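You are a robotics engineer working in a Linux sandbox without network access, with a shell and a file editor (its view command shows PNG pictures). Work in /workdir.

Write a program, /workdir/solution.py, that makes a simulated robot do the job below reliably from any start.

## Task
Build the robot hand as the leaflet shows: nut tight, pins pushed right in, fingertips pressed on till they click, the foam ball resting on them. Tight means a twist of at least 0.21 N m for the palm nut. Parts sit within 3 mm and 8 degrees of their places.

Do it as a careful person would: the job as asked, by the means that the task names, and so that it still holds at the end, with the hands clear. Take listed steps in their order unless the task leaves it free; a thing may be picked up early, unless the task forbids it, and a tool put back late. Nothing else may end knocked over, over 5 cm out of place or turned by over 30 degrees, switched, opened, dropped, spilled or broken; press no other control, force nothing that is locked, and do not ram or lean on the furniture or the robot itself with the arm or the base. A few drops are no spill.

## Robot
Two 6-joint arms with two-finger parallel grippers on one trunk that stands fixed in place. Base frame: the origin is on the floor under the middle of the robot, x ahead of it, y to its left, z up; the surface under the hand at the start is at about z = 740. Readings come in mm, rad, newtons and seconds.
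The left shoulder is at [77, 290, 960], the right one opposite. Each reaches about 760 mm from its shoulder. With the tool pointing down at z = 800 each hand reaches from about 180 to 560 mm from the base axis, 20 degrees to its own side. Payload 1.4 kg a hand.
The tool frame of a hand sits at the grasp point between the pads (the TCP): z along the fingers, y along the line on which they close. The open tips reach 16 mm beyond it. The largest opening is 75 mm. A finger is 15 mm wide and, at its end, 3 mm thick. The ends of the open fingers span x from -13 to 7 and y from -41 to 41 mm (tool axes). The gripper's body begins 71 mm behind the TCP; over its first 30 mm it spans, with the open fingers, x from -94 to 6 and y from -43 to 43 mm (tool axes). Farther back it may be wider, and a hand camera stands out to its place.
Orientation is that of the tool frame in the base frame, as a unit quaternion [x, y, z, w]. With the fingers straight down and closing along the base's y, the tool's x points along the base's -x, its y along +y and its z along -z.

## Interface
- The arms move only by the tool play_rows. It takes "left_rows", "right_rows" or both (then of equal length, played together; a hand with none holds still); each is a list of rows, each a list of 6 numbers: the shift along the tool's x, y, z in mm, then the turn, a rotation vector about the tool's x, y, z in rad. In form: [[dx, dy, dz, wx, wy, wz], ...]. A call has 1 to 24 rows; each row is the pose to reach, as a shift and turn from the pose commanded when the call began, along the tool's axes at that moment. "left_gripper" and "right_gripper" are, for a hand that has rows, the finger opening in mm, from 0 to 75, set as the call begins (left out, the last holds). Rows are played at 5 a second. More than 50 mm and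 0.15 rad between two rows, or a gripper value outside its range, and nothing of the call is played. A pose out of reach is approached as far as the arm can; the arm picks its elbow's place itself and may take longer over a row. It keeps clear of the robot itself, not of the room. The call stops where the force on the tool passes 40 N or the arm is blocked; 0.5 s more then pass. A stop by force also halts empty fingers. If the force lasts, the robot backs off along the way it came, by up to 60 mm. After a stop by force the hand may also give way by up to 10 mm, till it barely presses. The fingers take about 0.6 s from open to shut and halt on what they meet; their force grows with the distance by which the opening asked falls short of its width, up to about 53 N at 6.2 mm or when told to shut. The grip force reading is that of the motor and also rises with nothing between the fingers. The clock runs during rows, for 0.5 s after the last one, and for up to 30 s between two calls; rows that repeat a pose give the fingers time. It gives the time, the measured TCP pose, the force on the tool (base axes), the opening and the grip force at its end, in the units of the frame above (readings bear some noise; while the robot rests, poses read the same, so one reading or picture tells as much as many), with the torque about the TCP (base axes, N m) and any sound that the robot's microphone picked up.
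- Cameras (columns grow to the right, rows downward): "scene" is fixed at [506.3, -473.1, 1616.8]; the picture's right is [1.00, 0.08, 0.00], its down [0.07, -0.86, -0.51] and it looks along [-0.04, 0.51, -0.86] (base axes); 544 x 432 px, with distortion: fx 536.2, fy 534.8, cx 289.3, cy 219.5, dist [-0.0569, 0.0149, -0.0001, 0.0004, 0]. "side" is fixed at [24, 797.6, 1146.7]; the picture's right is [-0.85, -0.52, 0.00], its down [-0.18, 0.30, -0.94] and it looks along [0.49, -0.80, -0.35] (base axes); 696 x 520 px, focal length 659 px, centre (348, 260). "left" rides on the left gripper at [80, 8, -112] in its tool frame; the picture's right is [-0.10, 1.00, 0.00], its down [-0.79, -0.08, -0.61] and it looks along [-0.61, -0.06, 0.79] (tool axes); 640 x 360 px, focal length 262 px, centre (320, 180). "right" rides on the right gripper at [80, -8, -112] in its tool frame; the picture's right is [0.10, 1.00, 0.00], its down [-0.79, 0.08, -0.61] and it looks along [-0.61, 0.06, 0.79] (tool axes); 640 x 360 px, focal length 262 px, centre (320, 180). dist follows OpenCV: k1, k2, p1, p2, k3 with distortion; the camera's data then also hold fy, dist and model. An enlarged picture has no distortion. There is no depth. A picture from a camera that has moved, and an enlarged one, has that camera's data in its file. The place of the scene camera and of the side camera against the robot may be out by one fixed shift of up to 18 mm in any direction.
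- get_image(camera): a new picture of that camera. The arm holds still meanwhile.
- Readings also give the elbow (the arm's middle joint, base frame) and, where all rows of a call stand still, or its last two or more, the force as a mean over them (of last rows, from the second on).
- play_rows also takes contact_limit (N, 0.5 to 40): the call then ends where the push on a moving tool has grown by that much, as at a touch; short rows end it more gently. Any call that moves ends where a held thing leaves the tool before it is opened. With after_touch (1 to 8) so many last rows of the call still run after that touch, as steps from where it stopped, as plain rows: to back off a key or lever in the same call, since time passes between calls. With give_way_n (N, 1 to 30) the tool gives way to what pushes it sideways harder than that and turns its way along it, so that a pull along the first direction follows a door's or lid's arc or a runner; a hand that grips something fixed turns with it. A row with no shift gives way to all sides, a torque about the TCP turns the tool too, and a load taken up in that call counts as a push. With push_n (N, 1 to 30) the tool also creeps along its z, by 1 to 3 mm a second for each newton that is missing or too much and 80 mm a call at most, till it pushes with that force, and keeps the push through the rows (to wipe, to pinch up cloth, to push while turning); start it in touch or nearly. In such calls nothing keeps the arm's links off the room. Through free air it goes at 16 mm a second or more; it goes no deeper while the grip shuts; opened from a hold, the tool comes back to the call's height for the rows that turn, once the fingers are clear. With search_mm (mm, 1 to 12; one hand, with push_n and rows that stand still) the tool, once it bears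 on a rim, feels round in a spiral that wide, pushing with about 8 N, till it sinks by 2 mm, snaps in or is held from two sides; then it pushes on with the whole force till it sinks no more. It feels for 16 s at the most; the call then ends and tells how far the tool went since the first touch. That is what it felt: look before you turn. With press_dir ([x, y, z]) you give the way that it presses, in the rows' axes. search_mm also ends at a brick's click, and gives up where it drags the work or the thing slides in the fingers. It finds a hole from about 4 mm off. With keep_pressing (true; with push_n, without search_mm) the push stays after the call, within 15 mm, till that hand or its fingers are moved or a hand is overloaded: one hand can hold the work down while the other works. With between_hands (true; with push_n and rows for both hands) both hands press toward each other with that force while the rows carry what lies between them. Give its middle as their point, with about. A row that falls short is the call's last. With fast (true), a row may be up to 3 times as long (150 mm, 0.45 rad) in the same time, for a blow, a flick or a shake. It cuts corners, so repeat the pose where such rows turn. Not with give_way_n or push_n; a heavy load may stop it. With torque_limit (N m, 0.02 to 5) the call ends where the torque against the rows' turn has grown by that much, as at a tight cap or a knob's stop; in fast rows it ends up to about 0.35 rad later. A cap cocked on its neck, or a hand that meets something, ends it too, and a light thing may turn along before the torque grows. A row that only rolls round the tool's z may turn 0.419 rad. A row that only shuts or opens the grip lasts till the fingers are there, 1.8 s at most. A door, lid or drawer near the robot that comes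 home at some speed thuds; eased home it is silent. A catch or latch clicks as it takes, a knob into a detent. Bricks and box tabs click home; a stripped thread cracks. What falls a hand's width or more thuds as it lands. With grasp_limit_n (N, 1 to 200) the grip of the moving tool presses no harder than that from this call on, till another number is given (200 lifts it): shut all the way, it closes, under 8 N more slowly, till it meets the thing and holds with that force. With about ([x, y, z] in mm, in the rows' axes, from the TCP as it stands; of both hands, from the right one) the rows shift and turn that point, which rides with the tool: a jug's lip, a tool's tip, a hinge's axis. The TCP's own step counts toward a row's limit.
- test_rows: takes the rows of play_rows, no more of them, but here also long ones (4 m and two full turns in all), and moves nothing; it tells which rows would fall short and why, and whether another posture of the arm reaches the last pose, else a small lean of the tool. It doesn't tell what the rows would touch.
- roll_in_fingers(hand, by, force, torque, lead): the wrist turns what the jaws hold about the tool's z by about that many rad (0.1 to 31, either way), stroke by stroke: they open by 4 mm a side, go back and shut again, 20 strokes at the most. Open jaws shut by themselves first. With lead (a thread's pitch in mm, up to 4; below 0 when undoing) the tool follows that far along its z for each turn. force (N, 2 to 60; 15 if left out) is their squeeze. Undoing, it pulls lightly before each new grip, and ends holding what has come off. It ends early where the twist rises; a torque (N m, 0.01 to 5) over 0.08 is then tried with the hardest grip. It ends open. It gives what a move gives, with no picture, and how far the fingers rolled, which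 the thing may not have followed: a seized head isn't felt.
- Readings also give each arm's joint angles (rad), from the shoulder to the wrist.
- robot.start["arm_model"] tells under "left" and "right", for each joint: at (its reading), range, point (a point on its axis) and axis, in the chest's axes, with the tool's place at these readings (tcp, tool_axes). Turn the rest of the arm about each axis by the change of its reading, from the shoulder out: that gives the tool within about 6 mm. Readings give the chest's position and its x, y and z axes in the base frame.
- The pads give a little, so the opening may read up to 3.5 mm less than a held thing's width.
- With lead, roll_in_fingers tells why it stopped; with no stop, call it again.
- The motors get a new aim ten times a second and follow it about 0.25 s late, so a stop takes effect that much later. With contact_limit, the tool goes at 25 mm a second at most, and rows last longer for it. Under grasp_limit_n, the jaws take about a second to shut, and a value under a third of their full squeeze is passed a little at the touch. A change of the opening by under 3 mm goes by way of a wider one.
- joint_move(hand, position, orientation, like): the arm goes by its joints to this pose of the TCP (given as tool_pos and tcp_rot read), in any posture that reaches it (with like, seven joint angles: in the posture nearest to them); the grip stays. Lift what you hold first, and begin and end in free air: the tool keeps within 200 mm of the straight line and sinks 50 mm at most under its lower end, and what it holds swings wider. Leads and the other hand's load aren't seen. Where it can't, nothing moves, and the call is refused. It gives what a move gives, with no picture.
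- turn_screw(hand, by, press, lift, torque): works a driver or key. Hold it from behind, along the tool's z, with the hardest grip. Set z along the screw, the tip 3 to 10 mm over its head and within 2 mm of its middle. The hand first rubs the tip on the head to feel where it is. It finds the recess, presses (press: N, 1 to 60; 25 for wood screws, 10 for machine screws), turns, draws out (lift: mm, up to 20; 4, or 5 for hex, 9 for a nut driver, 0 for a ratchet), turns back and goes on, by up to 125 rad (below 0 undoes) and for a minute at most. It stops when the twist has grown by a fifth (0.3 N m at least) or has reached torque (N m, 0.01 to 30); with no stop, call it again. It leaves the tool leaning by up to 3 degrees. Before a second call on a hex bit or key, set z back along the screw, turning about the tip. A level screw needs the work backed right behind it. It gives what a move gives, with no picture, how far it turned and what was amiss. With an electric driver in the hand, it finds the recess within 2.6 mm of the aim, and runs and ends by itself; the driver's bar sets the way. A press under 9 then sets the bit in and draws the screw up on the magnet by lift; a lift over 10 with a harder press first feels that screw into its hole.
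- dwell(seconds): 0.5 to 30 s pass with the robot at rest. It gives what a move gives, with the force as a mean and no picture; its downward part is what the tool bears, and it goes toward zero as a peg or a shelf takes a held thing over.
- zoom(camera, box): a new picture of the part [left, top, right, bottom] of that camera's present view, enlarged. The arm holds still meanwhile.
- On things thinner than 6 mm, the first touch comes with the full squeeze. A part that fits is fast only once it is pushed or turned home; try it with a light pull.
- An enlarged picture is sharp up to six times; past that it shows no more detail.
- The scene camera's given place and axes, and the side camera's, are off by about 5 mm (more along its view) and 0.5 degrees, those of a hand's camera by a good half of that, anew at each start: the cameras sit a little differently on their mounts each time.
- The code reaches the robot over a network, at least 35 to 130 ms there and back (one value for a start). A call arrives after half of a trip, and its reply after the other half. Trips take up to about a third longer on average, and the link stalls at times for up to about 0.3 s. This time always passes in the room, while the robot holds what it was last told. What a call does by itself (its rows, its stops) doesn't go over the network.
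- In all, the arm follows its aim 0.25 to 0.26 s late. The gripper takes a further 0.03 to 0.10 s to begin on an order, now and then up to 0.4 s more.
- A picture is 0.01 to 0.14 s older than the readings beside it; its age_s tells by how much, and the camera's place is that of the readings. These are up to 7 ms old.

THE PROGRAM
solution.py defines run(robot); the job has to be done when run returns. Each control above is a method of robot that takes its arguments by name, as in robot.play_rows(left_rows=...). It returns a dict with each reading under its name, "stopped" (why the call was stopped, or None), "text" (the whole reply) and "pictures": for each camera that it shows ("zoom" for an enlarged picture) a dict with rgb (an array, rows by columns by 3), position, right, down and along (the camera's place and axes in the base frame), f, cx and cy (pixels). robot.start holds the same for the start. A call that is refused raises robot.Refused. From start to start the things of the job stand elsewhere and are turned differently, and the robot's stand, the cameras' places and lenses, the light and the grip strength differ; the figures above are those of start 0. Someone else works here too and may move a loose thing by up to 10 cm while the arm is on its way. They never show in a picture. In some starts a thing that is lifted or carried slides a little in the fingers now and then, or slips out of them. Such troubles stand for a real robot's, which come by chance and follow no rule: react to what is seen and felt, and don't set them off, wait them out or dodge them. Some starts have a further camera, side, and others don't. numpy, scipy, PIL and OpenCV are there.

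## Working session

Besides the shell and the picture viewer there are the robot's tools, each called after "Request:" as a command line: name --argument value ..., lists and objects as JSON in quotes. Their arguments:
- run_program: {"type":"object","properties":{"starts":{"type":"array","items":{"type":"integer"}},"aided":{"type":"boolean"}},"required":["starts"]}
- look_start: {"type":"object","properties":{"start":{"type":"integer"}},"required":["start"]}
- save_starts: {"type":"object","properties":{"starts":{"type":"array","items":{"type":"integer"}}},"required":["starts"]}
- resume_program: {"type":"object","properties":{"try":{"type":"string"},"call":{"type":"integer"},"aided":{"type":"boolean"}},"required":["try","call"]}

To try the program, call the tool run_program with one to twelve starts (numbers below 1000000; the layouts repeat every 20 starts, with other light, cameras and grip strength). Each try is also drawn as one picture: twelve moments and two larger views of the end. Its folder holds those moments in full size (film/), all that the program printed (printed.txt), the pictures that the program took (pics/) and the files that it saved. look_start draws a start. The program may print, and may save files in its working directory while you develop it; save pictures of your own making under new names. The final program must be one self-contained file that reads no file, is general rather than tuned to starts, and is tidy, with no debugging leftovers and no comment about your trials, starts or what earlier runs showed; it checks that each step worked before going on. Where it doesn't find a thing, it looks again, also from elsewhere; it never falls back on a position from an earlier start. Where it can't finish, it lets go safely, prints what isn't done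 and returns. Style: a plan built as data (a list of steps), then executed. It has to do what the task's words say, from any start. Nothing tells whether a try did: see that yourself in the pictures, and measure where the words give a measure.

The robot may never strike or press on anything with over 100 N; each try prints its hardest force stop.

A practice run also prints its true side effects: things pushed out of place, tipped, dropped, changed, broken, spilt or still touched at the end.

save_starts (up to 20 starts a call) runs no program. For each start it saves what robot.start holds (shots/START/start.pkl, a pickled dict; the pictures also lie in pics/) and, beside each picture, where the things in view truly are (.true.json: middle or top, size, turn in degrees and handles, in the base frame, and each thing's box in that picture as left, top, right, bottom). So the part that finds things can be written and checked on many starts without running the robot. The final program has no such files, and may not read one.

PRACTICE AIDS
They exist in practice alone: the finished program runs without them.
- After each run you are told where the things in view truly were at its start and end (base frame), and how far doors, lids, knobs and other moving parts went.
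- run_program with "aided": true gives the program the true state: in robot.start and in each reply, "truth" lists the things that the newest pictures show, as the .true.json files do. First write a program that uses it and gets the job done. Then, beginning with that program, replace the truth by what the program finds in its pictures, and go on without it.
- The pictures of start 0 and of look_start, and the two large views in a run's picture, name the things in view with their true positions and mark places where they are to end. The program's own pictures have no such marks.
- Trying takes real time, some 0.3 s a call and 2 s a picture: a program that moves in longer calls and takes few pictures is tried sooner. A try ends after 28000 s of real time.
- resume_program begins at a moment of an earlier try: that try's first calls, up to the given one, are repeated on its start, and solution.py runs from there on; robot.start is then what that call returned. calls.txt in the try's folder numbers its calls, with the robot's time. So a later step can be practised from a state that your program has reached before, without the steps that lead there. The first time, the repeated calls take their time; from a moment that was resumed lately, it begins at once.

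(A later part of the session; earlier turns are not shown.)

```bash
cd /workdir; grep -n -E "pick|put_down|setback|===" runs/045_start153/dev.txt | cut -c1-170 | sed -n 8,80p; cat tools/rep.py; python tools/rep.py 045_start153 right 100 112
```

```text
69:!!! setback the jaws do not get round the pin seize < pick < g < fetch < put_aside < set_base < work
72:!!! setback the right arm fell short play < follow < glide < settle < settle < reach_for < seize < pick < g < fetch < put_aside < set_base < work
77:  pick pin l lean -23 open 38 cost 0.16 w=17.0 at [235.7  10.9]
81:  put_down l lean -22 open 38 cost 0.16 at [224.  36.] yaw -90
86:!!! setback the jaws do not get round the pin seize < pick < g < fetch < put_aside < set_base < work
91:  pick pin l lean -1 open 38 cost 0.00 w=17.0 at [335.9 145.4]
95:  put_down l lean -0 open 38 cost 0.02 at [344.1 156. ] yaw 0
100:  pick fingertip l lean 0 open 36 cost 0.01 w=14.6 at [404.   40.2]
104:  put_down l lean -0 open 36 cost 0.14 at [413. 177.] yaw -30
109:  pick wrist base l lean 8 open 28 cost 0.01 w=7.7 at [499.9 103.6]
113:  put_down l lean 8 open 28 cost 0.01 at [350.   9.] yaw -37
114:=== saved after stand the wrist base within reach t=423 cpu=93 259
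151:=== saved after take the arms' bearings there t=488 cpu=101 300
156:  pick motor l lean 0 open 46 cost 0.00 w=25.0 at [434.  226.7]
182:=== saved after put the first motor on the wrist base t=544 cpu=111 338
187:  pick motor l lean 0 open 46 cost 0.00 w=24.8 at [429.9 332.5]
213:=== saved after put the second motor on the wrist base t=588 cpu=117 372
218:  pick motor l lean 1 open 46 cost 0.00 w=25.0 at [364.1 515.4]
244:=== saved after put the third motor on the wrist base t=636 cpu=122 407
246:!!! setback the palm plate is not where it was sight < reach_for < seize < pick < g < fetch < mount < work
251:  pick palm plate l lean 0 open 48 cost 0.00 w=27.7 at [309.2 212.6]
279:=== saved after put the palm plate on the wrist base t=696 cpu=130 456
285:  pick palm nut l lean 23 open 48 cost 0.07 w=26.8 at [530.6 572.3]
308:=== saved after put the palm nut on the palm plate t=746 cpu=135 496
334:=== saved after tighten the palm nut t=940 cpu=137 591
335:=== saved after number the sockets t=940 cpu=141 591
340:  pick finger r lean 24 open 34 cost 0.08 w=13.3 at [ 554.  -138.2]
370:=== saved after put the first finger on the palm plate t=1000 cpu=146 631
376:  pick finger r lean 13 open 34 cost 0.02 w=13.3 at [491.4 -35.2]
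410:  pick finger l lean 12 open 34 cost 0.02 w=13.1 at [389.8 -18.4]
440:=== saved after put the second finger on the palm plate t=1103 cpu=154 712
445:!!! setback the finger is not where it was sight < sight < reach_for < seize < pick < g < fetch < mount < mount_finger < work
450:  pick finger r lean 14 open 34 cost 0.11 w=13.2 at [526.7 -84.2]
480:=== saved after put the third finger on the palm plate t=1179 cpu=169 767
485:  pick pin l lean -11 open 38 cost 0.04 w=17.0 at [223.9 -47.8]
489:  put_down l lean -11 open 38 cost 0.10 at [292.2 -93. ] yaw -150
494:  pick pin l lean 11 open 38 cost 0.33 w=16.9 at [292.9 -94.4]
526:=== saved after put the first pin on the palm plate t=1309 cpu=194 837
531:=== saved after push the first pin right in t=1326 cpu=195 848
536:!!! setback the jaws do not get round the pin seize < pick < g < fetch < mount < work
541:!!! setback the jaws do not get round the pin seize < pick < g < fetch < mount < work
546:!!! setback the jaws do not get round the pin seize < pick < g < fetch < mount < work
551:!!! setback the jaws do not get round the pin seize < pick < g < fetch < mount < work
556:!!! setback the jaws do not get round the pin seize < pick < g < fetch < mount < work
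561:!!! setback the jaws do not get round the pin seize < pick < g < fetch < mount < work
566:!!! setback the jaws do not get round the pin seize < pick < g < fetch < mount < work
571:!!! setback the jaws do not get round the pin seize < pick < g < fetch < mount < work
576:!!! setback the jaws do not get round the pin seize < pick < g < fetch < mount < work
import re,sys
run,side,a,b=sys.argv[1],sys.argv[2],int(sys.argv[3]),int(sys.argv[4])
for x in ('\n'+open(f'/workdir/runs/{run}/replies.txt').read()).split('\n#')[1:]:
    n=int(x.split()[0])
    if a<=n<=b:
        known=('left','right','chest','stops so','clock')
        print(n,x.split()[1],*[m for key in('clock',side+'_tool_pos',side+'_wrist_force',side+'_torque',side+'_grip_width') for m in re.findall(key+': (.*)',x)],*([l[:90] for l in x.split('\n')[1:] if l and not l.startswith(known)] if 'zoom' not in x[:12] else []))
100 play_rows 181.6 [248.0, 26.6, 800.4] [0.2, 0.8, 0.4] [0.04, 0.01, -0.04] 38.0
101 zoom
102 play_rows 182.9 [241.6, 18.3, 774.6] [-0.1, 0.2, 0.8] [-0.02, 0.02, 0.02] 38.0
103 zoom
104 play_rows 184.0 [241.6, 17.4, 761.4] [-2.4, -1.9, 3.9] [0.0, -0.05, -0.05] 37.9
105 play_rows 184.8 [240.7, 18.1, 761.1] [-1.1, -3.1, 6.9] [0.09, -0.1, -0.01] 37.8
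106 play_rows 185.5 [241.6, 17.8, 761.0] [-0.1, -1.1, 7.5] [0.07, -0.1, 0.05] 37.8
107 play_rows 186.3 [241.6, 17.6, 760.6] [0.3, -1.2, 8.3] [0.08, -0.13, 0.0] 37.8
108 play_rows 187.1 [241.1, 18.1, 760.9] [2.3, -2.1, 10.3] [0.14, -0.18, -0.03] 37.8
109 play_rows 187.8 [240.7, 18.0, 760.9] [2.0, -1.9, 9.5] [0.1, -0.12, 0.0] 37.8
110 play_rows 188.7 [240.7, 17.9, 760.8] [-0.1, -2.6, 9.6] [0.1, -0.14, -0.04] 37.9
111 play_rows 189.8 [239.9, 17.8, 762.7] [-1.3, 0.2, 0.4] [0.0, 0.04, -0.01] 38.0
112 play_rows 190.6 [239.8, 17.9, 762.6] [-0.7, -0.2, -0.1] [0.01, 0.0, 0.04] 38.0
```

```bash
cd /workdir; tail -50 runs/045_start153/dev.txt | cut -c1-200; ls runs/045_start153/fit | sed -n 40,60p; ls runs/045_start153/film
```

```text
  fit 360 c840 t=1313 l wrist base+6 s=0.65 n=998 d=[ 0.4  0.1 -0.4] r=[-0.5 -0.   0.3] z=-0.4 tilt=[-0.   0.5]
    settle l within 3 calls 1 gap 2.4 lead [0 0 0 0 0 0]
  fit 361 c842 t=1315 l wrist base+6 s=0.63 n=969 d=[ 0.2 -0.6 -0.4] r=[-0.5 -0.   0. ] z=-0.4 tilt=[-0.   0.5]
    settle l within 1.2 calls 2 gap 1.2 lead [-1  5 -2  4 -2 -3]
=== saved after push the first pin right in t=1326 cpu=195 848
  fit 362 c855 t=1349 r pin s=0.69 n=171 d=[2.  2.7 4.2] r=[ 0.7 -0.6  0.5] z=5.1 tilt=[-0.6 57.3]
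    settle r within 3 calls 1 gap 0.8 lead [0 0 0 0 0 0]
  fit 363 c857 t=1350 r pin s=0.65 n=169 d=[0.3 0.2 0.7] r=[-0.1  0.2  0.1] z=5.8 tilt=[-0.8 57.3]
    settle r within 1.2 calls 7 gap 6.9 lead [ -3  30  19 -30   1  -2]
!!! setback the jaws do not get round the pin seize < pick < g < fetch < mount < work
  fit 364 c870 t=1362 r pin s=0.74 n=171 d=[ 0.1 -2.3  0.1] r=[-0.8 -0.4 -0.2] z=5.7 tilt=[-0.5 57.3]
    settle r within 3 calls 1 gap 2.1 lead [0 0 0 0 0 0]
  fit 365 c872 t=1364 r pin s=0.72 n=170 d=[0.6 0.2 0.5] r=[-0.1  0.3  0.1] z=6.2 tilt=[-0.6 57.3]
    settle r within 1.2 calls 7 gap 7.2 lead [ -3  30  25 -30   3   0]
!!! setback the jaws do not get round the pin seize < pick < g < fetch < mount < work
  fit 366 c885 t=1377 r pin s=0.69 n=171 d=[ 0.7  0.9 -0.8] r=[ 0.9 -0.  -0.3] z=5.4 tilt=[-0.3 57.3]
    settle r within 3 calls 2 gap 1.1 lead [-3  7  3 -6 -1  0]
  fit 367 c888 t=1379 r pin s=0.65 n=169 d=[0.2 0.6 0.2] r=[-0.   0.2  0.3] z=5.6 tilt=[-0.6 57.3]
    settle r within 1.2 calls 7 gap 7.2 lead [  0  30  28 -30   7  -5]
!!! setback the jaws do not get round the pin seize < pick < g < fetch < mount < work
  fit 368 c901 t=1392 r pin s=0.74 n=170 d=[-1.5 -1.8  0. ] r=[-0.7 -0.4 -0. ] z=5.6 tilt=[-0.6 57.3]
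    settle r within 3 calls 1 gap 1.7 lead [0 0 0 0 0 0]
  fit 369 c903 t=1394 r pin s=0.72 n=169 d=[0.7 0.2 0.5] r=[-0.   0.2  0.1] z=6.1 tilt=[-0.6 57.3]
    settle r within 1.2 calls 7 gap 7.2 lead [ -1  30  16 -30   8  -5]
!!! setback the jaws do not get round the pin seize < pick < g < fetch < mount < work
  fit 370 c916 t=1409 r pin s=0.68 n=171 d=[ 0.9  1.  -0.7] r=[ 0.7  0.  -0.3] z=5.5 tilt=[-0.3 57.3]
    settle r within 3 calls 2 gap 1.0 lead [-1  7  0 -1 -1  0]
  fit 371 c919 t=1411 r pin s=0.64 n=169 d=[-0.   0.6  0. ] r=[-0.1  0.2  0.2] z=5.5 tilt=[-0.5 57.3]
    settle r within 1.2 calls 7 gap 6.8 lead [ -5  30  17 -30   2  -6]
!!! setback the jaws do not get round the pin seize < pick < g < fetch < mount < work
  fit 372 c932 t=1426 r pin s=0.73 n=170 d=[-1.5 -1.8  0.1] r=[-0.5 -0.3  0.1] z=5.6 tilt=[-0.6 57.3]
    settle r within 3 calls 2 gap 0.4 lead [ 0  7  1 -5  3  0]
  fit 373 c935 t=1428 r pin s=0.71 n=169 d=[0.6 0.3 0.6] r=[-0.1  0.  -0. ] z=6.2 tilt=[-0.6 57.3]
    settle r within 1.2 calls 7 gap 7.1 lead [ -1  30  26 -30   0  -1]
!!! setback the jaws do not get round the pin seize < pick < g < fetch < mount < work
  fit 374 c948 t=1443 r pin s=0.69 n=171 d=[ 0.7  0.9 -0.9] r=[ 0.6 -0.1 -0.3] z=5.4 tilt=[-0.4 57.3]
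    settle r within 3 calls 2 gap 1.0 lead [-2  7  3 -5 -3 -1]
  fit 375 c951 t=1445 r pin s=0.66 n=169 d=[0.3 0.5 0.1] r=[0.  0.3 0.2] z=5.5 tilt=[-0.5 57.3]
    settle r within 1.2 calls 7 gap 7.0 lead [ -4  30  16 -30  -3  -3]
!!! setback the jaws do not get round the pin seize < pick < g < fetch < mount < work
  fit 376 c964 t=1460 r pin s=0.74 n=170 d=[-1.8 -1.9  0.3] r=[-0.6 -0.3  0.1] z=5.8 tilt=[-0.6 57.3]
    settle r within 3 calls 1 gap 2.5 lead [0 0 0 0 0 0]
  fit 377 c966 t=1461 r pin s=0.70 n=170 d=[0.1 0.8 0.2] r=[-0.1  0.2  0. ] z=6.0 tilt=[-0.6 57.3]
    settle r within 1.2 calls 7 gap 7.4 lead [  1  30  22 -30   2   5]
!!! setback the jaws do not get round the pin seize < pick < g < fetch < mount < work
  fit 378 c979 t=1476 r pin s=0.70 n=171 d=[ 1.7  0.5 -0.9] r=[ 0.6  0.1 -0.3] z=5.2 tilt=[-0.3 57.3]
    settle r within 3 calls 1 gap 2.7 lead [0 0 0 0 0 0]
  fit 379 c981 t=1477 r pin s=0.65 n=169 d=[0.1 0.1 0.2] r=[0.  0.2 0.2] z=5.3 tilt=[-0.5 57.3]
    settle r within 1.2 calls 7 gap 7.0 lead [ -1  30  21 -30   5  -2]
!!! setback the jaws do not get round the pin seize < pick < g < fetch < mount < work
020.pkl
021.jpg
021.pkl
022.jpg
022.pkl
023.jpg
023.pkl
024.jpg
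024.pkl
025.jpg
025.pkl
026.jpg
026.pkl
027.jpg
027.pkl
028.jpg
028.pkl
029.jpg
029.pkl
030.jpg
030.pkl
00_0s.png
01_64s.png
02_102s.png
03_153s.png
04_222s.png
05_344s.png
06_527s.png
07_726s.png
08_952s.png
09_1117s.png
10_1307s.png
11_1494s.png
```

```bash
cd /workdir; python tools/mont.py /tmp/m.png 2 1 runs/045_start153/fit/362.jpg runs/045_start153/fit/363.jpg runs/045_start153/fit/047.jpg runs/045_start153/fit/048.jpg runs/045_start153/fit/054.jpg runs/045_start153/fit/055.jpg; python tools/rep.py 045_start153 right 853 868; grep -n "PIN = " -A14 src/c_parts.py; grep -n "def pin" -A12 src/c_parts.py
```

```text
853 play_rows 1347.9 [226.7, 53.1, 789.0] [1.4, -0.1, 0.2] [-0.01, -0.03, 0.02] 37.7
854 play_rows 1348.7 [226.3, 52.8, 789.0] [0.3, 0.1, 0.8] [0.0, -0.01, 0.03] 37.7
855 zoom
856 play_rows 1349.8 [226.0, 54.2, 769.3] [1.2, 1.8, -0.1] [0.01, 0.01, 0.02] 37.7
857 zoom
858 play_rows 1350.9 [225.9, 55.0, 758.4] [0.4, 0.0, 8.1] [-0.03, 0.14, 0.01] 37.6
859 play_rows 1351.7 [226.5, 54.8, 758.4] [-0.4, -1.8, 5.8] [-0.06, 0.07, -0.03] 37.6
860 play_rows 1352.4 [225.8, 55.1, 757.8] [0.1, -1.2, 7.7] [-0.03, 0.12, 0.0] 37.7
861 play_rows 1353.2 [226.1, 55.0, 757.7] [1.1, 0.0, 10.1] [-0.08, 0.22, 0.01] 37.6
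862 play_rows 1354.0 [225.7, 55.2, 757.9] [0.2, 2.8, 10.9] [-0.08, 0.23, 0.0] 37.6
863 play_rows 1354.7 [226.3, 54.8, 757.6] [0.4, -0.3, 10.6] [-0.06, 0.23, 0.0] 37.6
864 play_rows 1355.5 [226.4, 54.9, 758.1] [1.3, 1.1, 11.0] [-0.08, 0.22, 0.02] 37.6
865 play_rows 1356.7 [226.3, 54.4, 758.9] [0.3, -0.6, 1.8] [-0.04, 0.04, 0.0] 37.6
866 play_rows 1357.4 [226.3, 54.4, 758.9] [-0.1, 0.0, 0.2] [-0.04, 0.02, 0.0] 37.6
867 play_rows 1358.6 [226.7, 53.2, 788.0] [-0.3, 1.0, -0.7] [-0.02, -0.04, -0.02] 37.7
868 play_rows 1361.8 [226.4, 55.5, 793.7] [1.4, 2.2, -0.5] [0.0, 0.04, -0.01] 37.7
213:PIN = Kind("pin", pin_shape(), {RED: 0.4},
214-           [fallen(shift(z=7.9) @ FLAT, shift(-9, 0, 2.4), 18.1, dislike=4),
215-            fallen(shift(z=15.9) @ DOWN, shift(z=2), 18.1)],
216-           count=3, fold=6, hover=40, depth=27, stages=((23, 23.5), (14, 16), (0, 8)), pushes=(1.2, 2.8), sinks=9)
217-TIP = Kind("fingertip", Shape().lathe((8, 0), (8, 12.3)).globe(8, 12.3).rings((8, 0)), {ORANGE: 0.6},
218-           [Rest(EYE, grasps(shift(z=3), 16)), fallen(shift(z=8) @ FLAT, shift(-10.5, 0, 2), 16)],
219-           count=3, hover=45, waist=9.5, depth=9, stages=((4, 6),))
220-BALL = Kind("foam ball", Shape().globe(24.9, 25), {LIGHT: 0.85}, [Rest(EYE, grasps(shift(z=16), 50))],
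221-            depth=9, stages=((0, 5),), pushes=(0.7,), sinks=6, pace=12, squeeze=8)
222-UPRIGHT = FINGER.rests[0]
223-KINDS = (BASE, PLATE, FINGER, BALL, MOTOR, NUT, PIN, TIP)
224-CLAMPS, CLAMPED = either_way(inv(FLAT) @ shift(6, 0, -5) @ QUARTER, 55), 46.1
225-TOWS = [grasp for yaw in range(0, 360, 15) for grasp in grasps(standing(0, 0, yaw * DEG, 62), 8, (34, 44, 54))]
226-POKES = [poking(*angles) for angles in product(range(0, 360, 12), (10, 40, 68), (0, 90, -90))]
227-HOLDER = Shape().solid(corners((-13, 13), (-13, 13), (-1, 21)))
59:def pin_shape():
60-    ends = [circle(9.06, z, (30 + 60 * np.arange(6)) * DEG) for z in (0.1, 15.8)]
61-    shape = Shape().solid(np.vstack(ends)).line(*ends[0], closed=True).line(*ends[1], closed=True)
62-    for a, b in zip(*ends):
63-        shape.line(a, b)
64-    return shape.lathe((1.4, -27.7), (2.95, -26), (2.95, 0.1)).rings((1.4, -27.7), (2.95, -26), (2.95, 0.1))
65-
66-
67-def jaw_shape():
68-    inner = [(5.49, 0, JAW_TIP), (5.8, 0, 0.8), (6.03, 3.22, -51.4)]
69-    outer = [(5.49, 2.97, JAW_TIP), (5.99, 7.56, -12.4), (6.07, 21.63, -46.1)]
70-    rear = [(-6.18, 0, JAW_TIP), (-26.7, 0.5, -9.4), (-45.6, 2.1, -29.4)]
71-    shape = Shape().line(*outer).line(outer[0], inner[0], *rear)
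```

View /tmp/m.png

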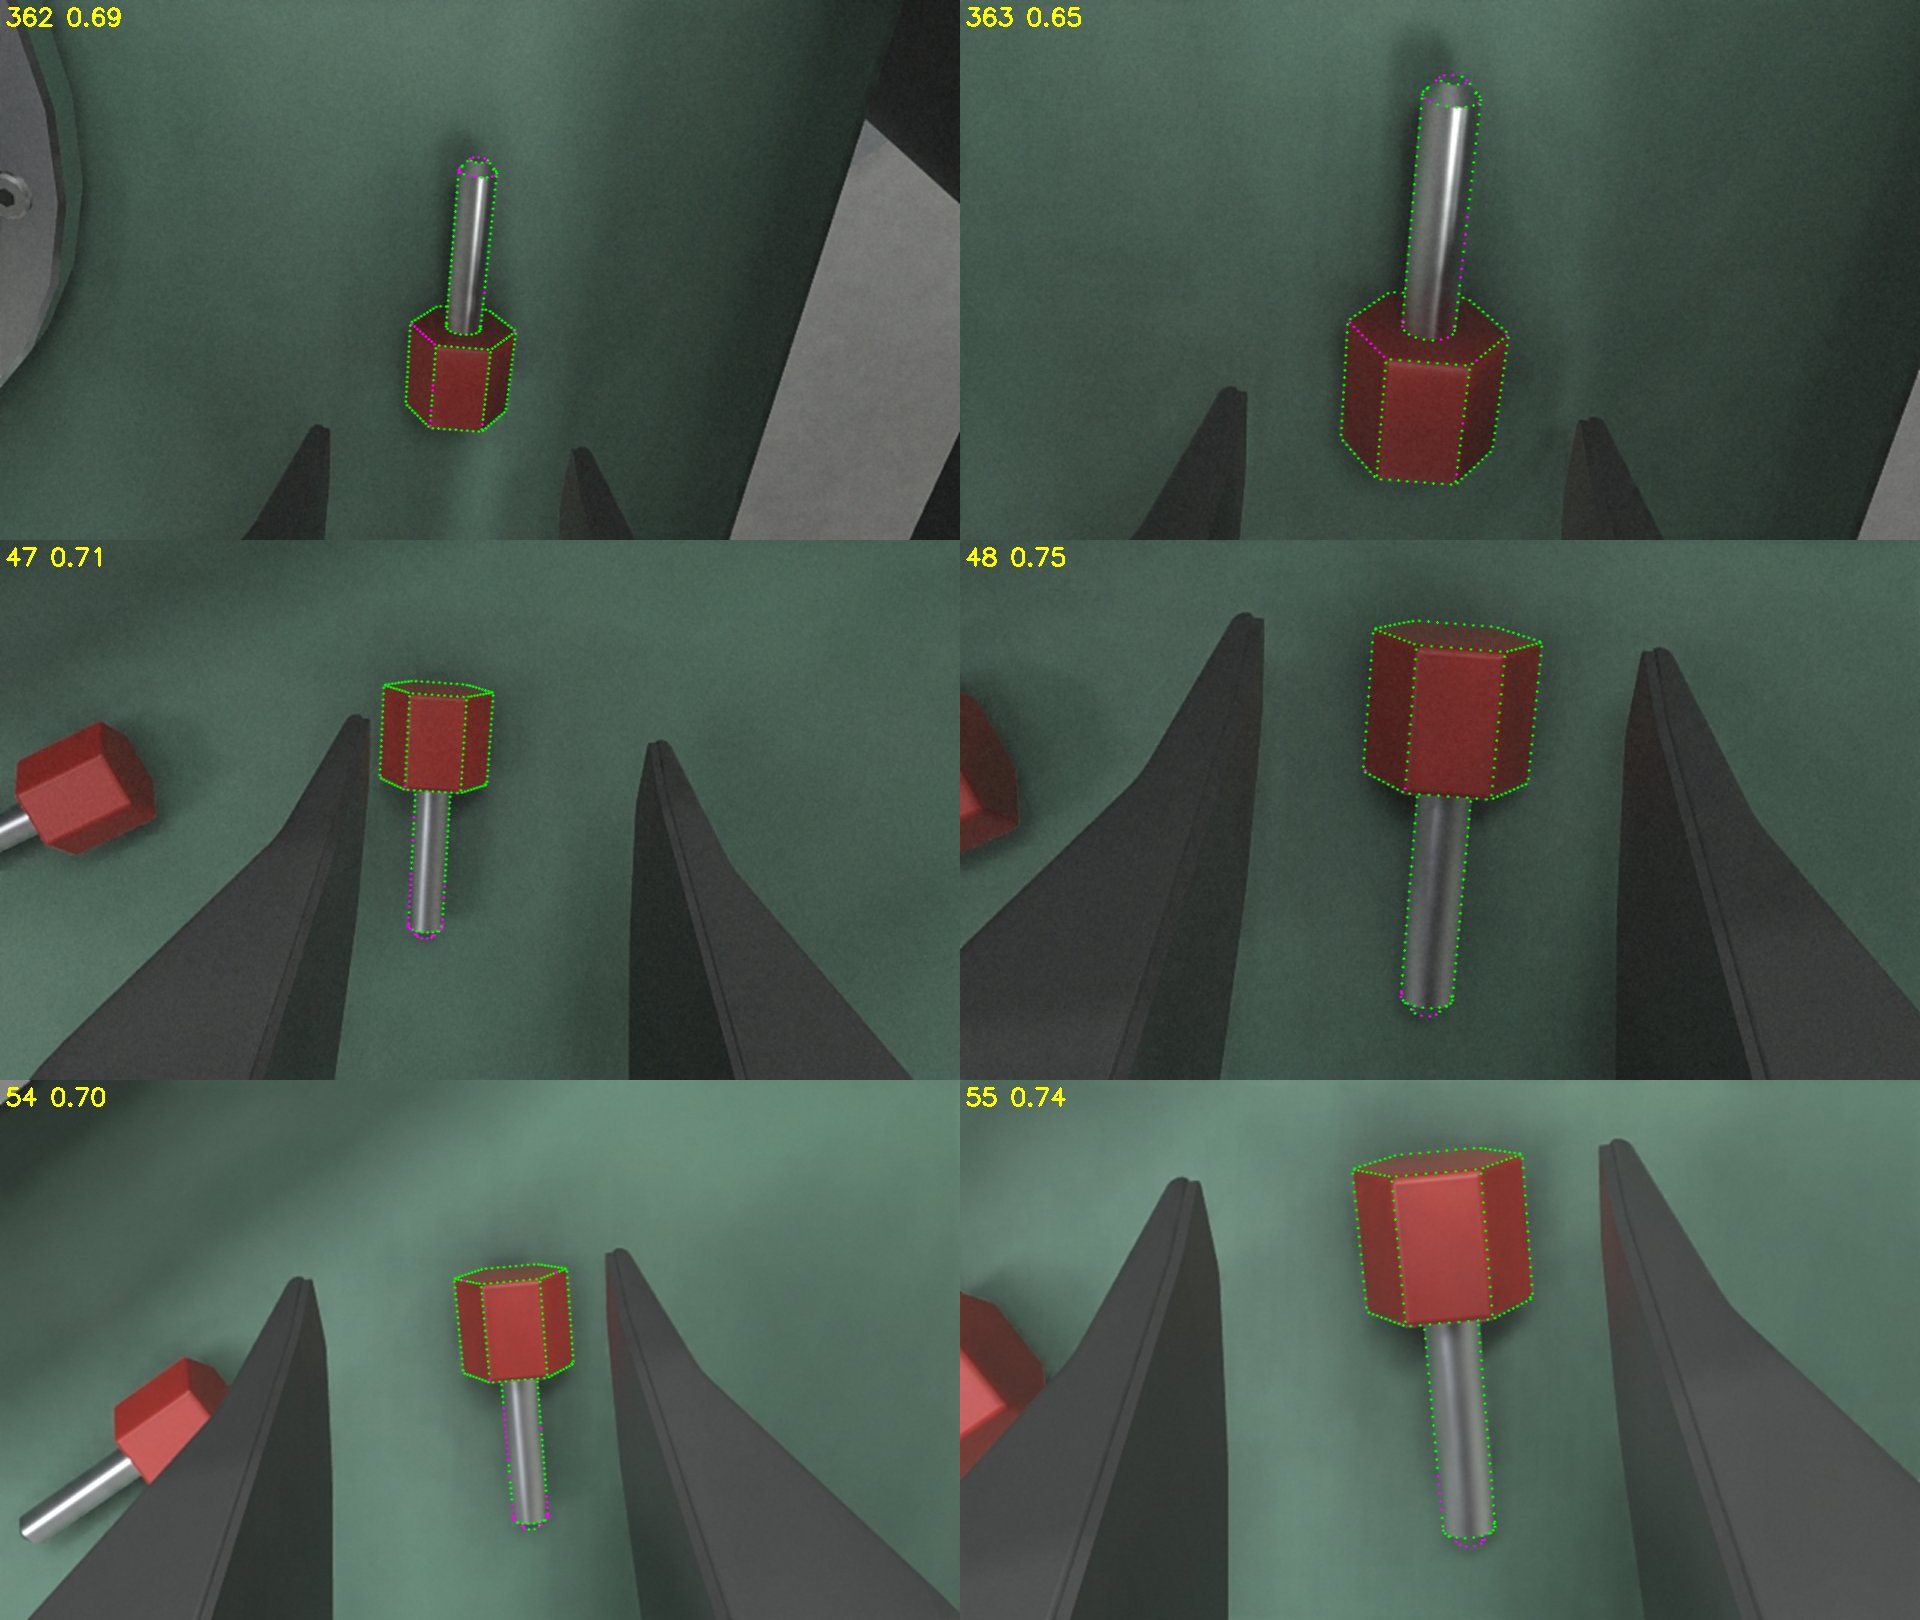

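```bash
cd /workdir; cat src/c_parts.py
```

```text
# ---------------------------------------------------------------- the parts and the gripper

DOWN = pose(np.diag([-1.0, 1, -1]))
QUARTER, FLAT = turn(EZ * 90 * DEG), turn(-EY * 90 * DEG)
JAW_TIP = 14.9
PEG = shift(-31.95, 0, 86.35)
GREEN, LIGHT, DARK, BLUE, RED, ORANGE, BRASS, WOOD, KNOWN = range(9)


def base_shape():
    cup = Shape().tube(13.2, 16.5, 30, 46).rings((13.2, 46), (16.5, 46.9), (16.5, 30)).flank((16.5, 30), (16.5, 46.9))
    shape = Shape().round((61, 0), (61, 12), sides=24).rings((61, 11.5), (61, 1.3))
    shape.round((45.85, 12), (45.85, 27.8), (43.7, 30), sides=24).flank((45.85, 12), (45.85, 27.8))
    shape.rings((45.85, 12), (45.85, 27.8)).around(Shape().add(cup, shift(23)))
    shape.around(Shape().add(Shape().rings((1.12, 13.5)), turn(EZ * 30 * DEG) @ shift(54)), 6)
    return shape.lathe((4, 30), (4, 91.7)).rings((2.96, 92.9))


def motor_shape():
    shape = Shape().lathe((13, 0.55), (13, 41.35)).lathe((2.95, 42.1), (2.95, 47.7), (1.8, 49))
    return shape.rings((13, 0.55), (13.27, 20.8), (13.27, 27), (13, 29.8), (13, 41.35), (2.95, 42.1), (1.8, 49))


def plate_shape():
    half, thick, top = 14.5, 7.2, 30.8
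    arm = Shape().solid(corners((0, 67), (-half, half), (0, thick)))
    arm.solid(corners((39, 67), (-half, half), (thick, top)))
    for z in (0, thick):
        arm.line((11, -half, z), (67, -half, z), (67, half, z), (11, half, z))
    for x, y, _ in corners((39, 67), (-half, half), (0,)):
        arm.line((x, y, thick), (x, y, top))
    for box in (((39, 67), (-half, half), (top,)), ((43.7, 62.3), (-7.35, 7.35), (top,))):
        arm.line(*corners(*box)[[0, 1, 3, 2]], closed=True)
    arm.add(Shape().rings((3.9, thick)), shift(23))
    arm.add(Shape().rings((3.7, half)), shift(53, 0, 21) @ turn(EX * 90 * DEG))
    return Shape().around(arm).rings((4.35, thick))


def nut_shape():
    shape = Shape().lathe((14, 3.4), (14, 13.5)).lathe((9.15, 0.3), (9.15, 3.4))
    return shape.rings((14, 3.4), (13.9, 13.5), (4.3, 14), (9.15, 0.3), (4.3, 0))


def finger_shape():
    outline = np.array([(7, 0), (7, 26.6), (21.6, 56.6), (-24.2, 86.35), (-39.9, 86.35), (-39.9, 78.65),
                        (5.05, 52.7), (-7, 26), (-7, 0)])
    faces = [np.insert(outline, 1, y, axis=1) for y in (-6.97, 6.97)]
    shape = Shape().line(*faces[0], closed=True).line(*faces[1], closed=True)
    for a, b in zip(*faces):
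        shape.line(a, b)
    for link in ([0, 1, 7, 8], [1, 2, 6, 7], [2, 3, 4, 5, 6]):
        shape.solid(np.vstack([face[link] for face in faces]))
    shape.add(Shape().lathe((2.95, 0), (2.95, 8.15), (2, 9)).rings((2.95, 0), (2.95, 8.15)), PEG)
    return shape.add(Shape().rings((6.1, -7.3), (6.1, 7.3)), shift(12, 0, 55) @ turn(EX * 90 * DEG))


def pin_shape():
    ends = [circle(9.06, z, (30 + 60 * np.arange(6)) * DEG) for z in (0.1, 15.8)]
    shape = Shape().solid(np.vstack(ends)).line(*ends[0], closed=True).line(*ends[1], closed=True)
    for a, b in zip(*ends):
        shape.line(a, b)
    return shape.lathe((1.4, -27.7), (2.95, -26), (2.95, 0.1)).rings((1.4, -27.7), (2.95, -26), (2.95, 0.1))


def jaw_shape():
    inner = [(5.49, 0, JAW_TIP), (5.8, 0, 0.8), (6.03, 3.22, -51.4)]
    outer = [(5.49, 2.97, JAW_TIP), (5.99, 7.56, -12.4), (6.07, 21.63, -46.1)]
    rear = [(-6.18, 0, JAW_TIP), (-26.7, 0.5, -9.4), (-45.6, 2.1, -29.4)]
    shape = Shape().line(*outer).line(outer[0], inner[0], *rear)
    shape.solid(inner[:2] + outer[:2] + rear[:2] + [(-6.18, 2.97, JAW_TIP), (-26.7, 6, -9.4)])
    shape.solid(inner[1:] + outer[1:] + rear[1:] + [(-45.6, 14, -29.4), (-26.7, 6, -9.4), (-45.6, 21.6, -51.4)])
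    return shape.solid([rear[2], (-45.6, 14, -29.4), inner[2], outer[2], *corners((-94, 6), (3.3, 21.6), (-62, -71))])


def wrist_shape():
    """The gripper's body, the camera on its stick and the wrist."""
    shape = Shape().solid(corners((-94, 6), (-44, 44), (-101, -71))).solid(corners((-5, 85), (-14, 14), (-131, -116)))
    shape.solid(carry(shift(80, 0, -112) @ turn(-EY * 38 * DEG), corners((-14, 14), (-22, 22), (-28, 0))))
    return shape.add(Shape().round((42, -101), (42, -200), sides=8), shift(-44))


JAW, WRIST, MIRROR = jaw_shape(), wrist_shape(), np.diag([1.0, -1, 1, 1])


def jaws(opening):
    return Shape().add(JAW, shift(0, opening / 2)).add(JAW, shift(0, -opening / 2) @ MIRROR)


def gripper(opening):
    return jaws(opening).add(WRIST)


@dataclass(eq=False)
class Grasp:
    """The tool's pose in the part's frame, the part's width there, and how little the grasp is liked.

    The jaws come and go square to their closing line, except in a skew grasp, which they leave along their own axis.
    """
    tool: np.ndarray
    width: float
    cost: float
    skew: bool = False


def grasps(place, width, leans=(0, 11, 22, 33, 44, 54, -11, -22, -33, -44), dislike=1.0):
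    """Grasps from above a place, leaning about the jaws' line; the jaws' lowest corner is level with it."""
    found = []
    for lean in np.array(leans) * DEG:
        rise = 5.9 * (np.cos(lean) + abs(np.sin(lean)))
        tool = place @ shift(z=rise) @ turn(-EY * lean) @ DOWN @ shift(z=5.9 - JAW_TIP)
        found.append(Grasp(tool, width, lean ** 2 * (dislike if lean > 0 else 2)))
    return found


def either_way(place, width, **more):
    return grasps(place, width, **more) + grasps(place @ turn(EZ * np.pi), width, **more)


def poking(yaw, lean, roll):
    """The shut jaws with their tip just over a spot; the angles are in degrees."""
    tool = standing(0, 0, yaw * DEG, 4) @ turn(-EY * lean * DEG) @ DOWN @ turn(EZ * roll * DEG)
    return Grasp(tool @ shift(z=-JAW_TIP), 0, lean / 70, skew=True)


@dataclass(eq=False)
class Rest:
    """A way in which a part can lie on the table, and the grasps that take it from there."""
    T: np.ndarray
    grasps: list


def fallen(T, place, width, **more):
    return Rest(T, either_way(inv(T) @ place, width, **more))


def fallen_finger(side):
    """A finger on its flat side is taken by the middle link."""
    flat = turn(EX * side * 90 * DEG)
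    place = shift(5, 0, 37) @ turn(-EY * 65 * DEG) @ inv(flat) @ shift(z=-5)
    options = grasps(place, 13.5, (-52, -44, -33, -22, -11, 11, 33))
    options += grasps(place @ shift(-2) @ turn(EZ * np.pi), 13.5, (-11, 11, 33))
    return Rest(shift(z=7.2) @ flat, [replace(grasp, cost=0, skew=True) for grasp in options])


@dataclass(eq=False)
class Kind:
    """A sort of part.

    colours: the least share of each; gloss: the share that may mirror the table; fold: its symmetry about z.
    It enters its seat along its own -z and meets it depth mm from home.
    hover: how far over it the open jaws stop to look; waist: the height about which it looks much the same reversed.
    stages: how far from home it is aimed on its way in, and how far from home it may then still be.
    pushes: the forces (N) that it is pushed in with; nudge: how far the aim is moved after a miss.
    sinks: how far from home it may be let go; pace: how far it is carried in a row.
    rests: the usual one comes first, and each is a quarter turn from the one before.
    """
    name: str
    shape: Shape
    colours: dict
    rests: list
    count: int = 1
    fold: int = 24
    hover: float = 60.0
    waist: float = 0.0
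    depth: float = 0.0
    stages: tuple = ()
    pushes: tuple = (2.0, 4.0)
    gloss: float = 0.0
    nudge: float = 1.2
    sinks: float = 4.0
    pace: float = 24.0
    squeeze: float = 200.0
    weight: float = 0.0

    def __post_init__(self):
        points = self.shape.points()
        self.middle = (points.min(0) + points.max(0)) / 2 * (1 if self.fold == 1 else EZ)
        self.radius = np.linalg.norm(points - self.middle, axis=1).max()
        self.turns = np.array([turn(EZ * 2 * np.pi * k / self.fold) for k in range(self.fold)])
        self.skin, self.grasps = self.shape.skin(), self.rests[0].grasps

    def rest(self, T):
        return max(self.rests, key=lambda rest: ((rest.T @ self.turns)[:, 2, :3] @ T[2, :3]).max())

    def resting(self, rest, place, step):
        """The poses that look different, a step of yaw apart, with the middle over a place on the table."""
        period = 2 * np.pi / self.fold if abs(rest.T[2, 2]) > 0.9 else 2 * np.pi
        centred = shift(*-carry(rest.T, self.middle)[:2]) @ rest.T
        yaws = np.arange(0, period - 0.01, step) if period > 1 else [0.0]
        return [standing(*place[:2], yaw) @ centred for yaw in yaws]


BASE = Kind("wrist base", base_shape(), {LIGHT: 0.1, DARK: 0.15},
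            [Rest(EYE, [grasp for yaw in range(0, 120, 20)
                        for grasp in grasps(standing(0, 0, yaw * DEG, 60), 8, (0, 8, 15, 22, 28, 34))])],
            fold=3, hover=48, gloss=0.1, weight=12.3)
MOTOR = Kind("motor", motor_shape(), {LIGHT: 0.01, DARK: 0, BLUE: 0.04},
             [Rest(EYE, grasps(shift(z=21), 26) + grasps(shift(z=29), 26, (56,), dislike=2)),
              fallen(shift(z=13) @ FLAT, shift(-29, 0, 5.5), 26)],
             count=3, waist=21, depth=17, stages=((12, 13), (0, 3)), gloss=0.25, weight=1)
PLATE = Kind("palm plate", plate_shape(), {LIGHT: 0.4}, [Rest(EYE, either_way(shift(53, 0, 11) @ QUARTER, 28))],
             fold=3, depth=21, stages=((15, 17), (0, 3)), gloss=0.3, weight=2)
NUT = Kind("palm nut", nut_shape(), {BRASS: 0.6},
           [Rest(EYE, grasps(shift(z=3), 28)), fallen(shift(z=14) @ FLAT, shift(-10.5, 0, 6.5), 28),
            fallen(shift(z=13.7) @ DOWN, shift(z=2), 28)],
           hover=45, waist=8.45, depth=13, stages=((4, 9.5),), sinks=10.5)
FINGER = Kind("finger", finger_shape(), {BLUE: 0.85},
              [Rest(shift(z=8) @ turn(-EY * 2 * DEG), either_way(shift(z=52), 14)), fallen_finger(1), fallen_finger(-1),
               Rest(shift(z=6.5) @ turn(-EY * 67.3 * DEG), either_way(shift(6, 0, 50), 14))],
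              count=3, fold=1, hover=65, depth=24, stages=((19, 20), (0, 3)), nudge=2.5, sinks=11)
PIN = Kind("pin", pin_shape(), {RED: 0.4},
           [fallen(shift(z=7.9) @ FLAT, shift(-9, 0, 2.4), 18.1, dislike=4),
            fallen(shift(z=15.9) @ DOWN, shift(z=2), 18.1)],
           count=3, fold=6, hover=40, depth=27, stages=((23, 23.5), (14, 16), (0, 8)), pushes=(1.2, 2.8), sinks=9)
TIP = Kind("fingertip", Shape().lathe((8, 0), (8, 12.3)).globe(8, 12.3).rings((8, 0)), {ORANGE: 0.6},
           [Rest(EYE, grasps(shift(z=3), 16)), fallen(shift(z=8) @ FLAT, shift(-10.5, 0, 2), 16)],
           count=3, hover=45, waist=9.5, depth=9, stages=((4, 6),))
BALL = Kind("foam ball", Shape().globe(24.9, 25), {LIGHT: 0.85}, [Rest(EYE, grasps(shift(z=16), 50))],
            depth=9, stages=((0, 5),), pushes=(0.7,), sinks=6, pace=12, squeeze=8)
UPRIGHT = FINGER.rests[0]
KINDS = (BASE, PLATE, FINGER, BALL, MOTOR, NUT, PIN, TIP)
CLAMPS, CLAMPED = either_way(inv(FLAT) @ shift(6, 0, -5) @ QUARTER, 55), 46.1
TOWS = [grasp for yaw in range(0, 360, 15) for grasp in grasps(standing(0, 0, yaw * DEG, 62), 8, (34, 44, 54))]
POKES = [poking(*angles) for angles in product(range(0, 360, 12), (10, 40, 68), (0, 90, -90))]
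HOLDER = Shape().solid(corners((-13, 13), (-13, 13), (-1, 21)))
```

```bash
cd /workdir; sed -n 1,40p tools/devlib.py; cat tools/dev.py | head -40; cat tools/settles.py
```

```text
import glob,os
os.environ.setdefault('OMP_NUM_THREADS','1')
for _f in sorted(glob.glob('/workdir/src/[a-y]_*.py'))+['/workdir/tools/dev.py']:
    exec(compile(open(_f).read(),_f,'exec'))
"""development helpers: exec'd after devlib in the same namespace"""
import pickle,time,os
from PIL import Image
np.set_printoptions(suppress=True,linewidth=200,precision=1)
def truth_parts(truth):
    out=[]
    for t in truth:
        c=t['centre']; n=t['name']; y=t['yaw']*DEG
        if 'base' in n: out.append(Part(BASE,standing(*c[:2],y+90*DEG)))
        elif 'plate' in n: out.append(Part(PLATE,standing(*c[:2],y+90*DEG)@shift(-11.3)))
        elif 'motor' in n: out.append(Part(MOTOR,standing(*c[:2])))
        elif 'nut' in n: out.append(Part(NUT,standing(*c[:2])))
        elif 'robot finger' in n: out.append(Part(FINGER,standing(*c[:2],y,795.4)@turn(-EY*2*DEG)@shift(9.2,0,-47.5)))
        elif 'pin' in n: out.append(Part(PIN,standing(*c[:2],y+90*DEG)@shift(-6)@PIN.rests[0]))
        elif 'fingertip' in n: out.append(Part(TIP,standing(*c[:2])))
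        elif 'ball' in n: out.append(Part(BALL,standing(*c[:2])))
    return out
def rd(T):
    r=to_row(T); r[3:]/=DEG; return r
def overlay(view,shape,T,screens,up=1.5):
    im=cv2.resize(view.rgb,None,fx=up,fy=up,interpolation=cv2.INTER_CUBIC)
    tr=Trace(view,shape,T,screens,most=700)
    if len(tr.points):
        tr.seek(4); m,t=tr.misses(T,max(1,0.3*view.scale(T[:3,3])))
        for p,tt in zip(tr.pixels,t): cv2.circle(im,tuple(np.round(((p+.5)*up-.5)*16).astype(int).tolist()),12,(0,255,0) if tt>.3 else (255,0,255),-1,cv2.LINE_AA,4)
    return im
FITS=[0]; LOGF=[None]
def dlog(*a):
    if LOGF[0] is None: LOGF[0]=open('dev.txt','w',buffering=1)
    print(*a,file=LOGF[0])
_measure=Bench.measure
KEEP=[True]
def measure(self,arm,view,parts,prior,*a,**k):
    f=_measure(self,arm,view,parts,prior,*a,**k); FITS[0]+=1
    part=parts[0]; shape=joined(parts); pts=carry(f.T,shape.points()); c=pts.mean(0)
    scr=self.screens(view,c,np.linalg.norm(pts-c,axis=1).max(),*parts)+[Shape().add(jaws(arm.width),arm.T)]
    if KEEP[0]:
        os.makedirs('fit',exist_ok=True); im=overlay(view,shape,f.T,scr); cv2.putText(im,f'{FITS[0]} {f.score:.2f}',(5,25),0,.8,(255,255,0),2); Image.fromarray(im).save(f'fit/{FITS[0]:03d}.jpg',quality=85)
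        pickle.dump(dict(call=arm.robot.n,f=view.f,centre=view.centre,C=view.T,tool=arm.T,width=arm.width,held=arm.held,parts=parts,all=self.parts,prior=prior,fit=f,args=(a,k)),open(f'fit/{FITS[0]:03d}.pkl','wb'))
    d=carry(f.T,part.kind.middle)-carry(prior.T,part.kind.middle)
import sys,re,glob,numpy as np
from collections import defaultdict
D=defaultdict(list)
for f in sorted(glob.glob(f'/workdir/runs/{sys.argv[1]}_*/dev.txt')):
    for l in open(f):
        m=re.match(r'\s+settle (\w) within (\S+) calls (\d+) gap (\S+) lead (.*)',l)
        if m:
            D[float(m[2])].append((int(m[3]),float(m[4])))
            if float(m[4])>2.5*float(m[2]): print(f.split('/')[-2],l.strip())
for w,v in sorted(D.items()):
    v=np.array(v); print(w,len(v),'calls',np.bincount(v[:,0].astype(int)),'gap',np.percentile(v[:,1],[50,90,99,100]))
```

```bash
cd /workdir; sed -n 335,372p runs/045_start153/dev.txt | cut -c1-160; sed -n 82,92p runs/045_start153/dev.txt | cut -c1-160
```

```text
=== saved after number the sockets t=940 cpu=141 591
  fit 226 c597 t=961 r finger s=0.68 n=233 d=[5.  7.2 3. ] r=[-0.1 -0.   0.9] z=11.5 tilt=[-2.1 -0.8]
    settle r within 3 calls 2 gap 1.7 lead [ 1  9 -1 -4  0 -3]
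  fit 227 c600 t=963 r finger s=0.68 n=209 d=[0.8 0.  0.3] r=[-0.1 -0.   0.3] z=11.8 tilt=[-2.2 -0.8]
    settle r within 1.2 calls 2 gap 0.5 lead [ 1 11  0 -6  2 -6]
  pick finger r lean 24 open 34 cost 0.08 w=13.3 at [ 554.  -138.2]
  fit 228 c609 t=976 r finger* s=0.76 n=257 d=[1.7 0.5 0.9] r=[ 1.3 -0.1 -0.2] z=131.3 tilt=[-0.  -0.4]
  fit 229 c609 t=976 r finger* s=0.76 n=257 d=[1.7 0.5 1. ] r=[ 1.3 -0.1 -0.2] z=131.3 tilt=[-0.  -0.4]
  fit 230 c610 t=976 r wrist base+5 s=0.78 n=342 d=[-4.4  5.2  0.2] r=[-0.   0.1  0.2] z=0.2 tilt=[0.1 0. ]
    settle r within 1.5 calls 4 gap 0.9 lead [ 2  9 -5 -4  1  2]
  fit 231 c615 t=980 r finger* s=0.74 n=257 d=[ 0. -0.  0.] r=[-0.  0. -0.] z=116.0 tilt=[-0.   0.2]
  fit 232 c615 t=980 r finger* s=0.74 n=257 d=[ 0. -0.  0.] r=[-0.   0.  -0.1] z=116.1 tilt=[-0.   0.2]
  fit 233 c616 t=980 r palm plate+5 s=0.78 n=264 d=[ 0.  -0.3 -0.9] r=[-0.   0.1 -0.1] z=71.1 tilt=[-0.   0.2]
    settle r within 0.8 calls 2 gap 0.3 lead [ 2 12 -6 -2  1  0]
  press c620 aim 19 True at 15.0 side=[ 0.2  1.3 -0. ] push 2.0 F=[1.4, 0.4, 0.3]
  press c622 aim 0 True at 1.5 side=[ 1.3  0.4 -0. ] push 2.0 F=[2.2, 1.7, 3.9]
  fit 234 c624 t=990 r finger* s=0.73 n=208 d=[-0.  -0.8 -0.3] r=[-0.9 -0.1  0.2] z=78.4 tilt=[-0.5  1.1]
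  fit 235 c624 t=990 r finger* s=0.73 n=208 d=[-0.  -0.8 -0.3] r=[-0.9 -0.1  0.1] z=78.4 tilt=[-0.5  1.1]
  insert r lean 22 open 34 cost 0.09 load=[ 0. -0. -4.] F=[1.0, 1.0, 5.4]
  fit 236 c631 t=1000 r wrist base+5 s=0.64 n=1283 d=[ 3.9 -1.3 -0.9] r=[-0.  -0.4 -0.2] z=-0.9 tilt=[-0.4  0. ]
  fit 237 c631 t=1000 r finger s=0.77 n=269 d=[-0.2 -1.1  0.1] r=[1.5 0.2 0.1] z=78.4 tilt=[-0.4 -1.4]
  fit 238 c631 t=1000 r finger s=0.77 n=270 d=[-0.2 -1.2 -1.9] r=[1.5 0.2 0. ] z=78.5 tilt=[-0.4 -1.4]
  fit 239 c631 t=1000 r finger s=0.30 n=287 d=[-0.6 -0.1  2.5] r=[ 0.6  0.3 -2.4] z=84.7 tilt=[-0.3 -0.4]
  fit 240 c631 t=1000 r finger s=0.30 n=285 d=[-0.7 -0.2  0.6] r=[ 0.6  0.3 -2.8] z=84.8 tilt=[-0.3 -0.5]
  fit 241 c631 t=1000 r finger s=0.30 n=285 d=[-0.8 -0.4 -1.3] r=[ 0.7  0.2 -2.8] z=84.9 tilt=[-0.3 -0.5]
  fit 242 c631 t=1000 r finger s=0.28 n=295 d=[-1.6 -0.8  0.8] r=[ 1.3 -1.3 -2.2] z=89.1 tilt=[-1.9 -1.1]
  fit 243 c631 t=1000 r finger s=0.23 n=303 d=[-2.1 -1.   2.6] r=[ 1.8 -1.6 -2.6] z=93.0 tilt=[-2.2 -1.6]
  fit 244 c631 t=1000 r finger s=0.27 n=321 d=[-1.4  0.8 -0.2] r=[-0.8 -1.  -2.2] z=91.8 tilt=[-1.5  1. ]
  fit 245 c631 t=1000 r finger s=0.27 n=322 d=[-1.4  0.6 -2.1] r=[-0.7 -1.  -2.2] z=91.9 tilt=[-1.6  0.9]
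  fit 246 c631 t=1000 r finger s=0.27 n=322 d=[-1.4  0.5 -4.1] r=[-0.7 -1.  -2.4] z=92.0 tilt=[-1.5  0.9]
  fit 247 c631 t=1000 r finger s=0.21 n=331 d=[-1.9  0.2 -3.2] r=[-0.3 -1.8 -2. ] z=95.0 tilt=[-2.3  0.5]
  fit 248 c631 t=1000 r finger s=0.16 n=348 d=[-2.4  1.8 -0.1] r=[-1.9 -2.7 -1.7] z=99.9 tilt=[-3.2  2.1]
  fit 249 c631 t=1000 r finger s=0.18 n=365 d=[-2.8  1.6  1. ] r=[-1.5 -3.2 -1.5] z=103.1 tilt=[-3.7  1.6]
  fit 250 c631 t=1000 r finger s=0.18 n=374 d=[-2.7  1.6 -0.8] r=[-1.6 -2.8 -1.6] z=103.3 tilt=[-3.3  1.7]
  inspect finger 0.34
=== saved after put the first finger on the palm plate t=1000 cpu=146 631
  fit 251 c635 t=1006 r finger s=0.52 n=234 d=[3.2 3.7 2.1] r=[ 1.5 -2.6  1. ] z=10.3 tilt=[-4.6 -2.5]
    settle r within 3 calls 1 gap 2.9 lead [0 0 0 0 0 0]
  fit 58 c183 t=324 r pin s=0.74 n=172 d=[-3.5 -2.2 -7.4] r=[ 0.5 -0.  -0.1] z=0.6 tilt=[ 0.1 57.3]
    settle r within 3 calls 1 gap 1.0 lead [0 0 0 0 0 0]
  fit 59 c185 t=325 r pin s=0.66 n=169 d=[0.8 0.1 0.2] r=[0.1 0.2 0.2] z=0.8 tilt=[-0.1 57.3]
    settle r within 1.2 calls 7 gap 6.7 lead [ -5  30  21 -30 -20  -6]
!!! setback the jaws do not get round the pin seize < pick < g < fetch < put_aside < set_base < work
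  fit 60 c201 t=355 l pin s=0.73 n=155 d=[ 0.4 -0.7 -0. ] r=[-1.1 -1.1  0.7] z=6.1 tilt=[-50.6  26.8]
    settle l within 3 calls 1 gap 1.4 lead [0 0 0 0 0 0]
  fit 61 c203 t=356 l pin s=0.70 n=150 d=[ 0.2 -0.3  0.2] r=[-0.  -0.2  0.1] z=6.3 tilt=[-50.7  26.7]
    settle l within 1.2 calls 1 gap 0.8 lead [0 0 0 0 0 0]
  pick pin l lean -1 open 38 cost 0.00 w=17.0 at [335.9 145.4]
  fit 62 c211 t=366 l pin* s=0.65 n=120 d=[ 0.2 -0.1  0.2] r=[-0.1 -0.2  0.2] z=46.0 tilt=[-57.3   0.4]
```

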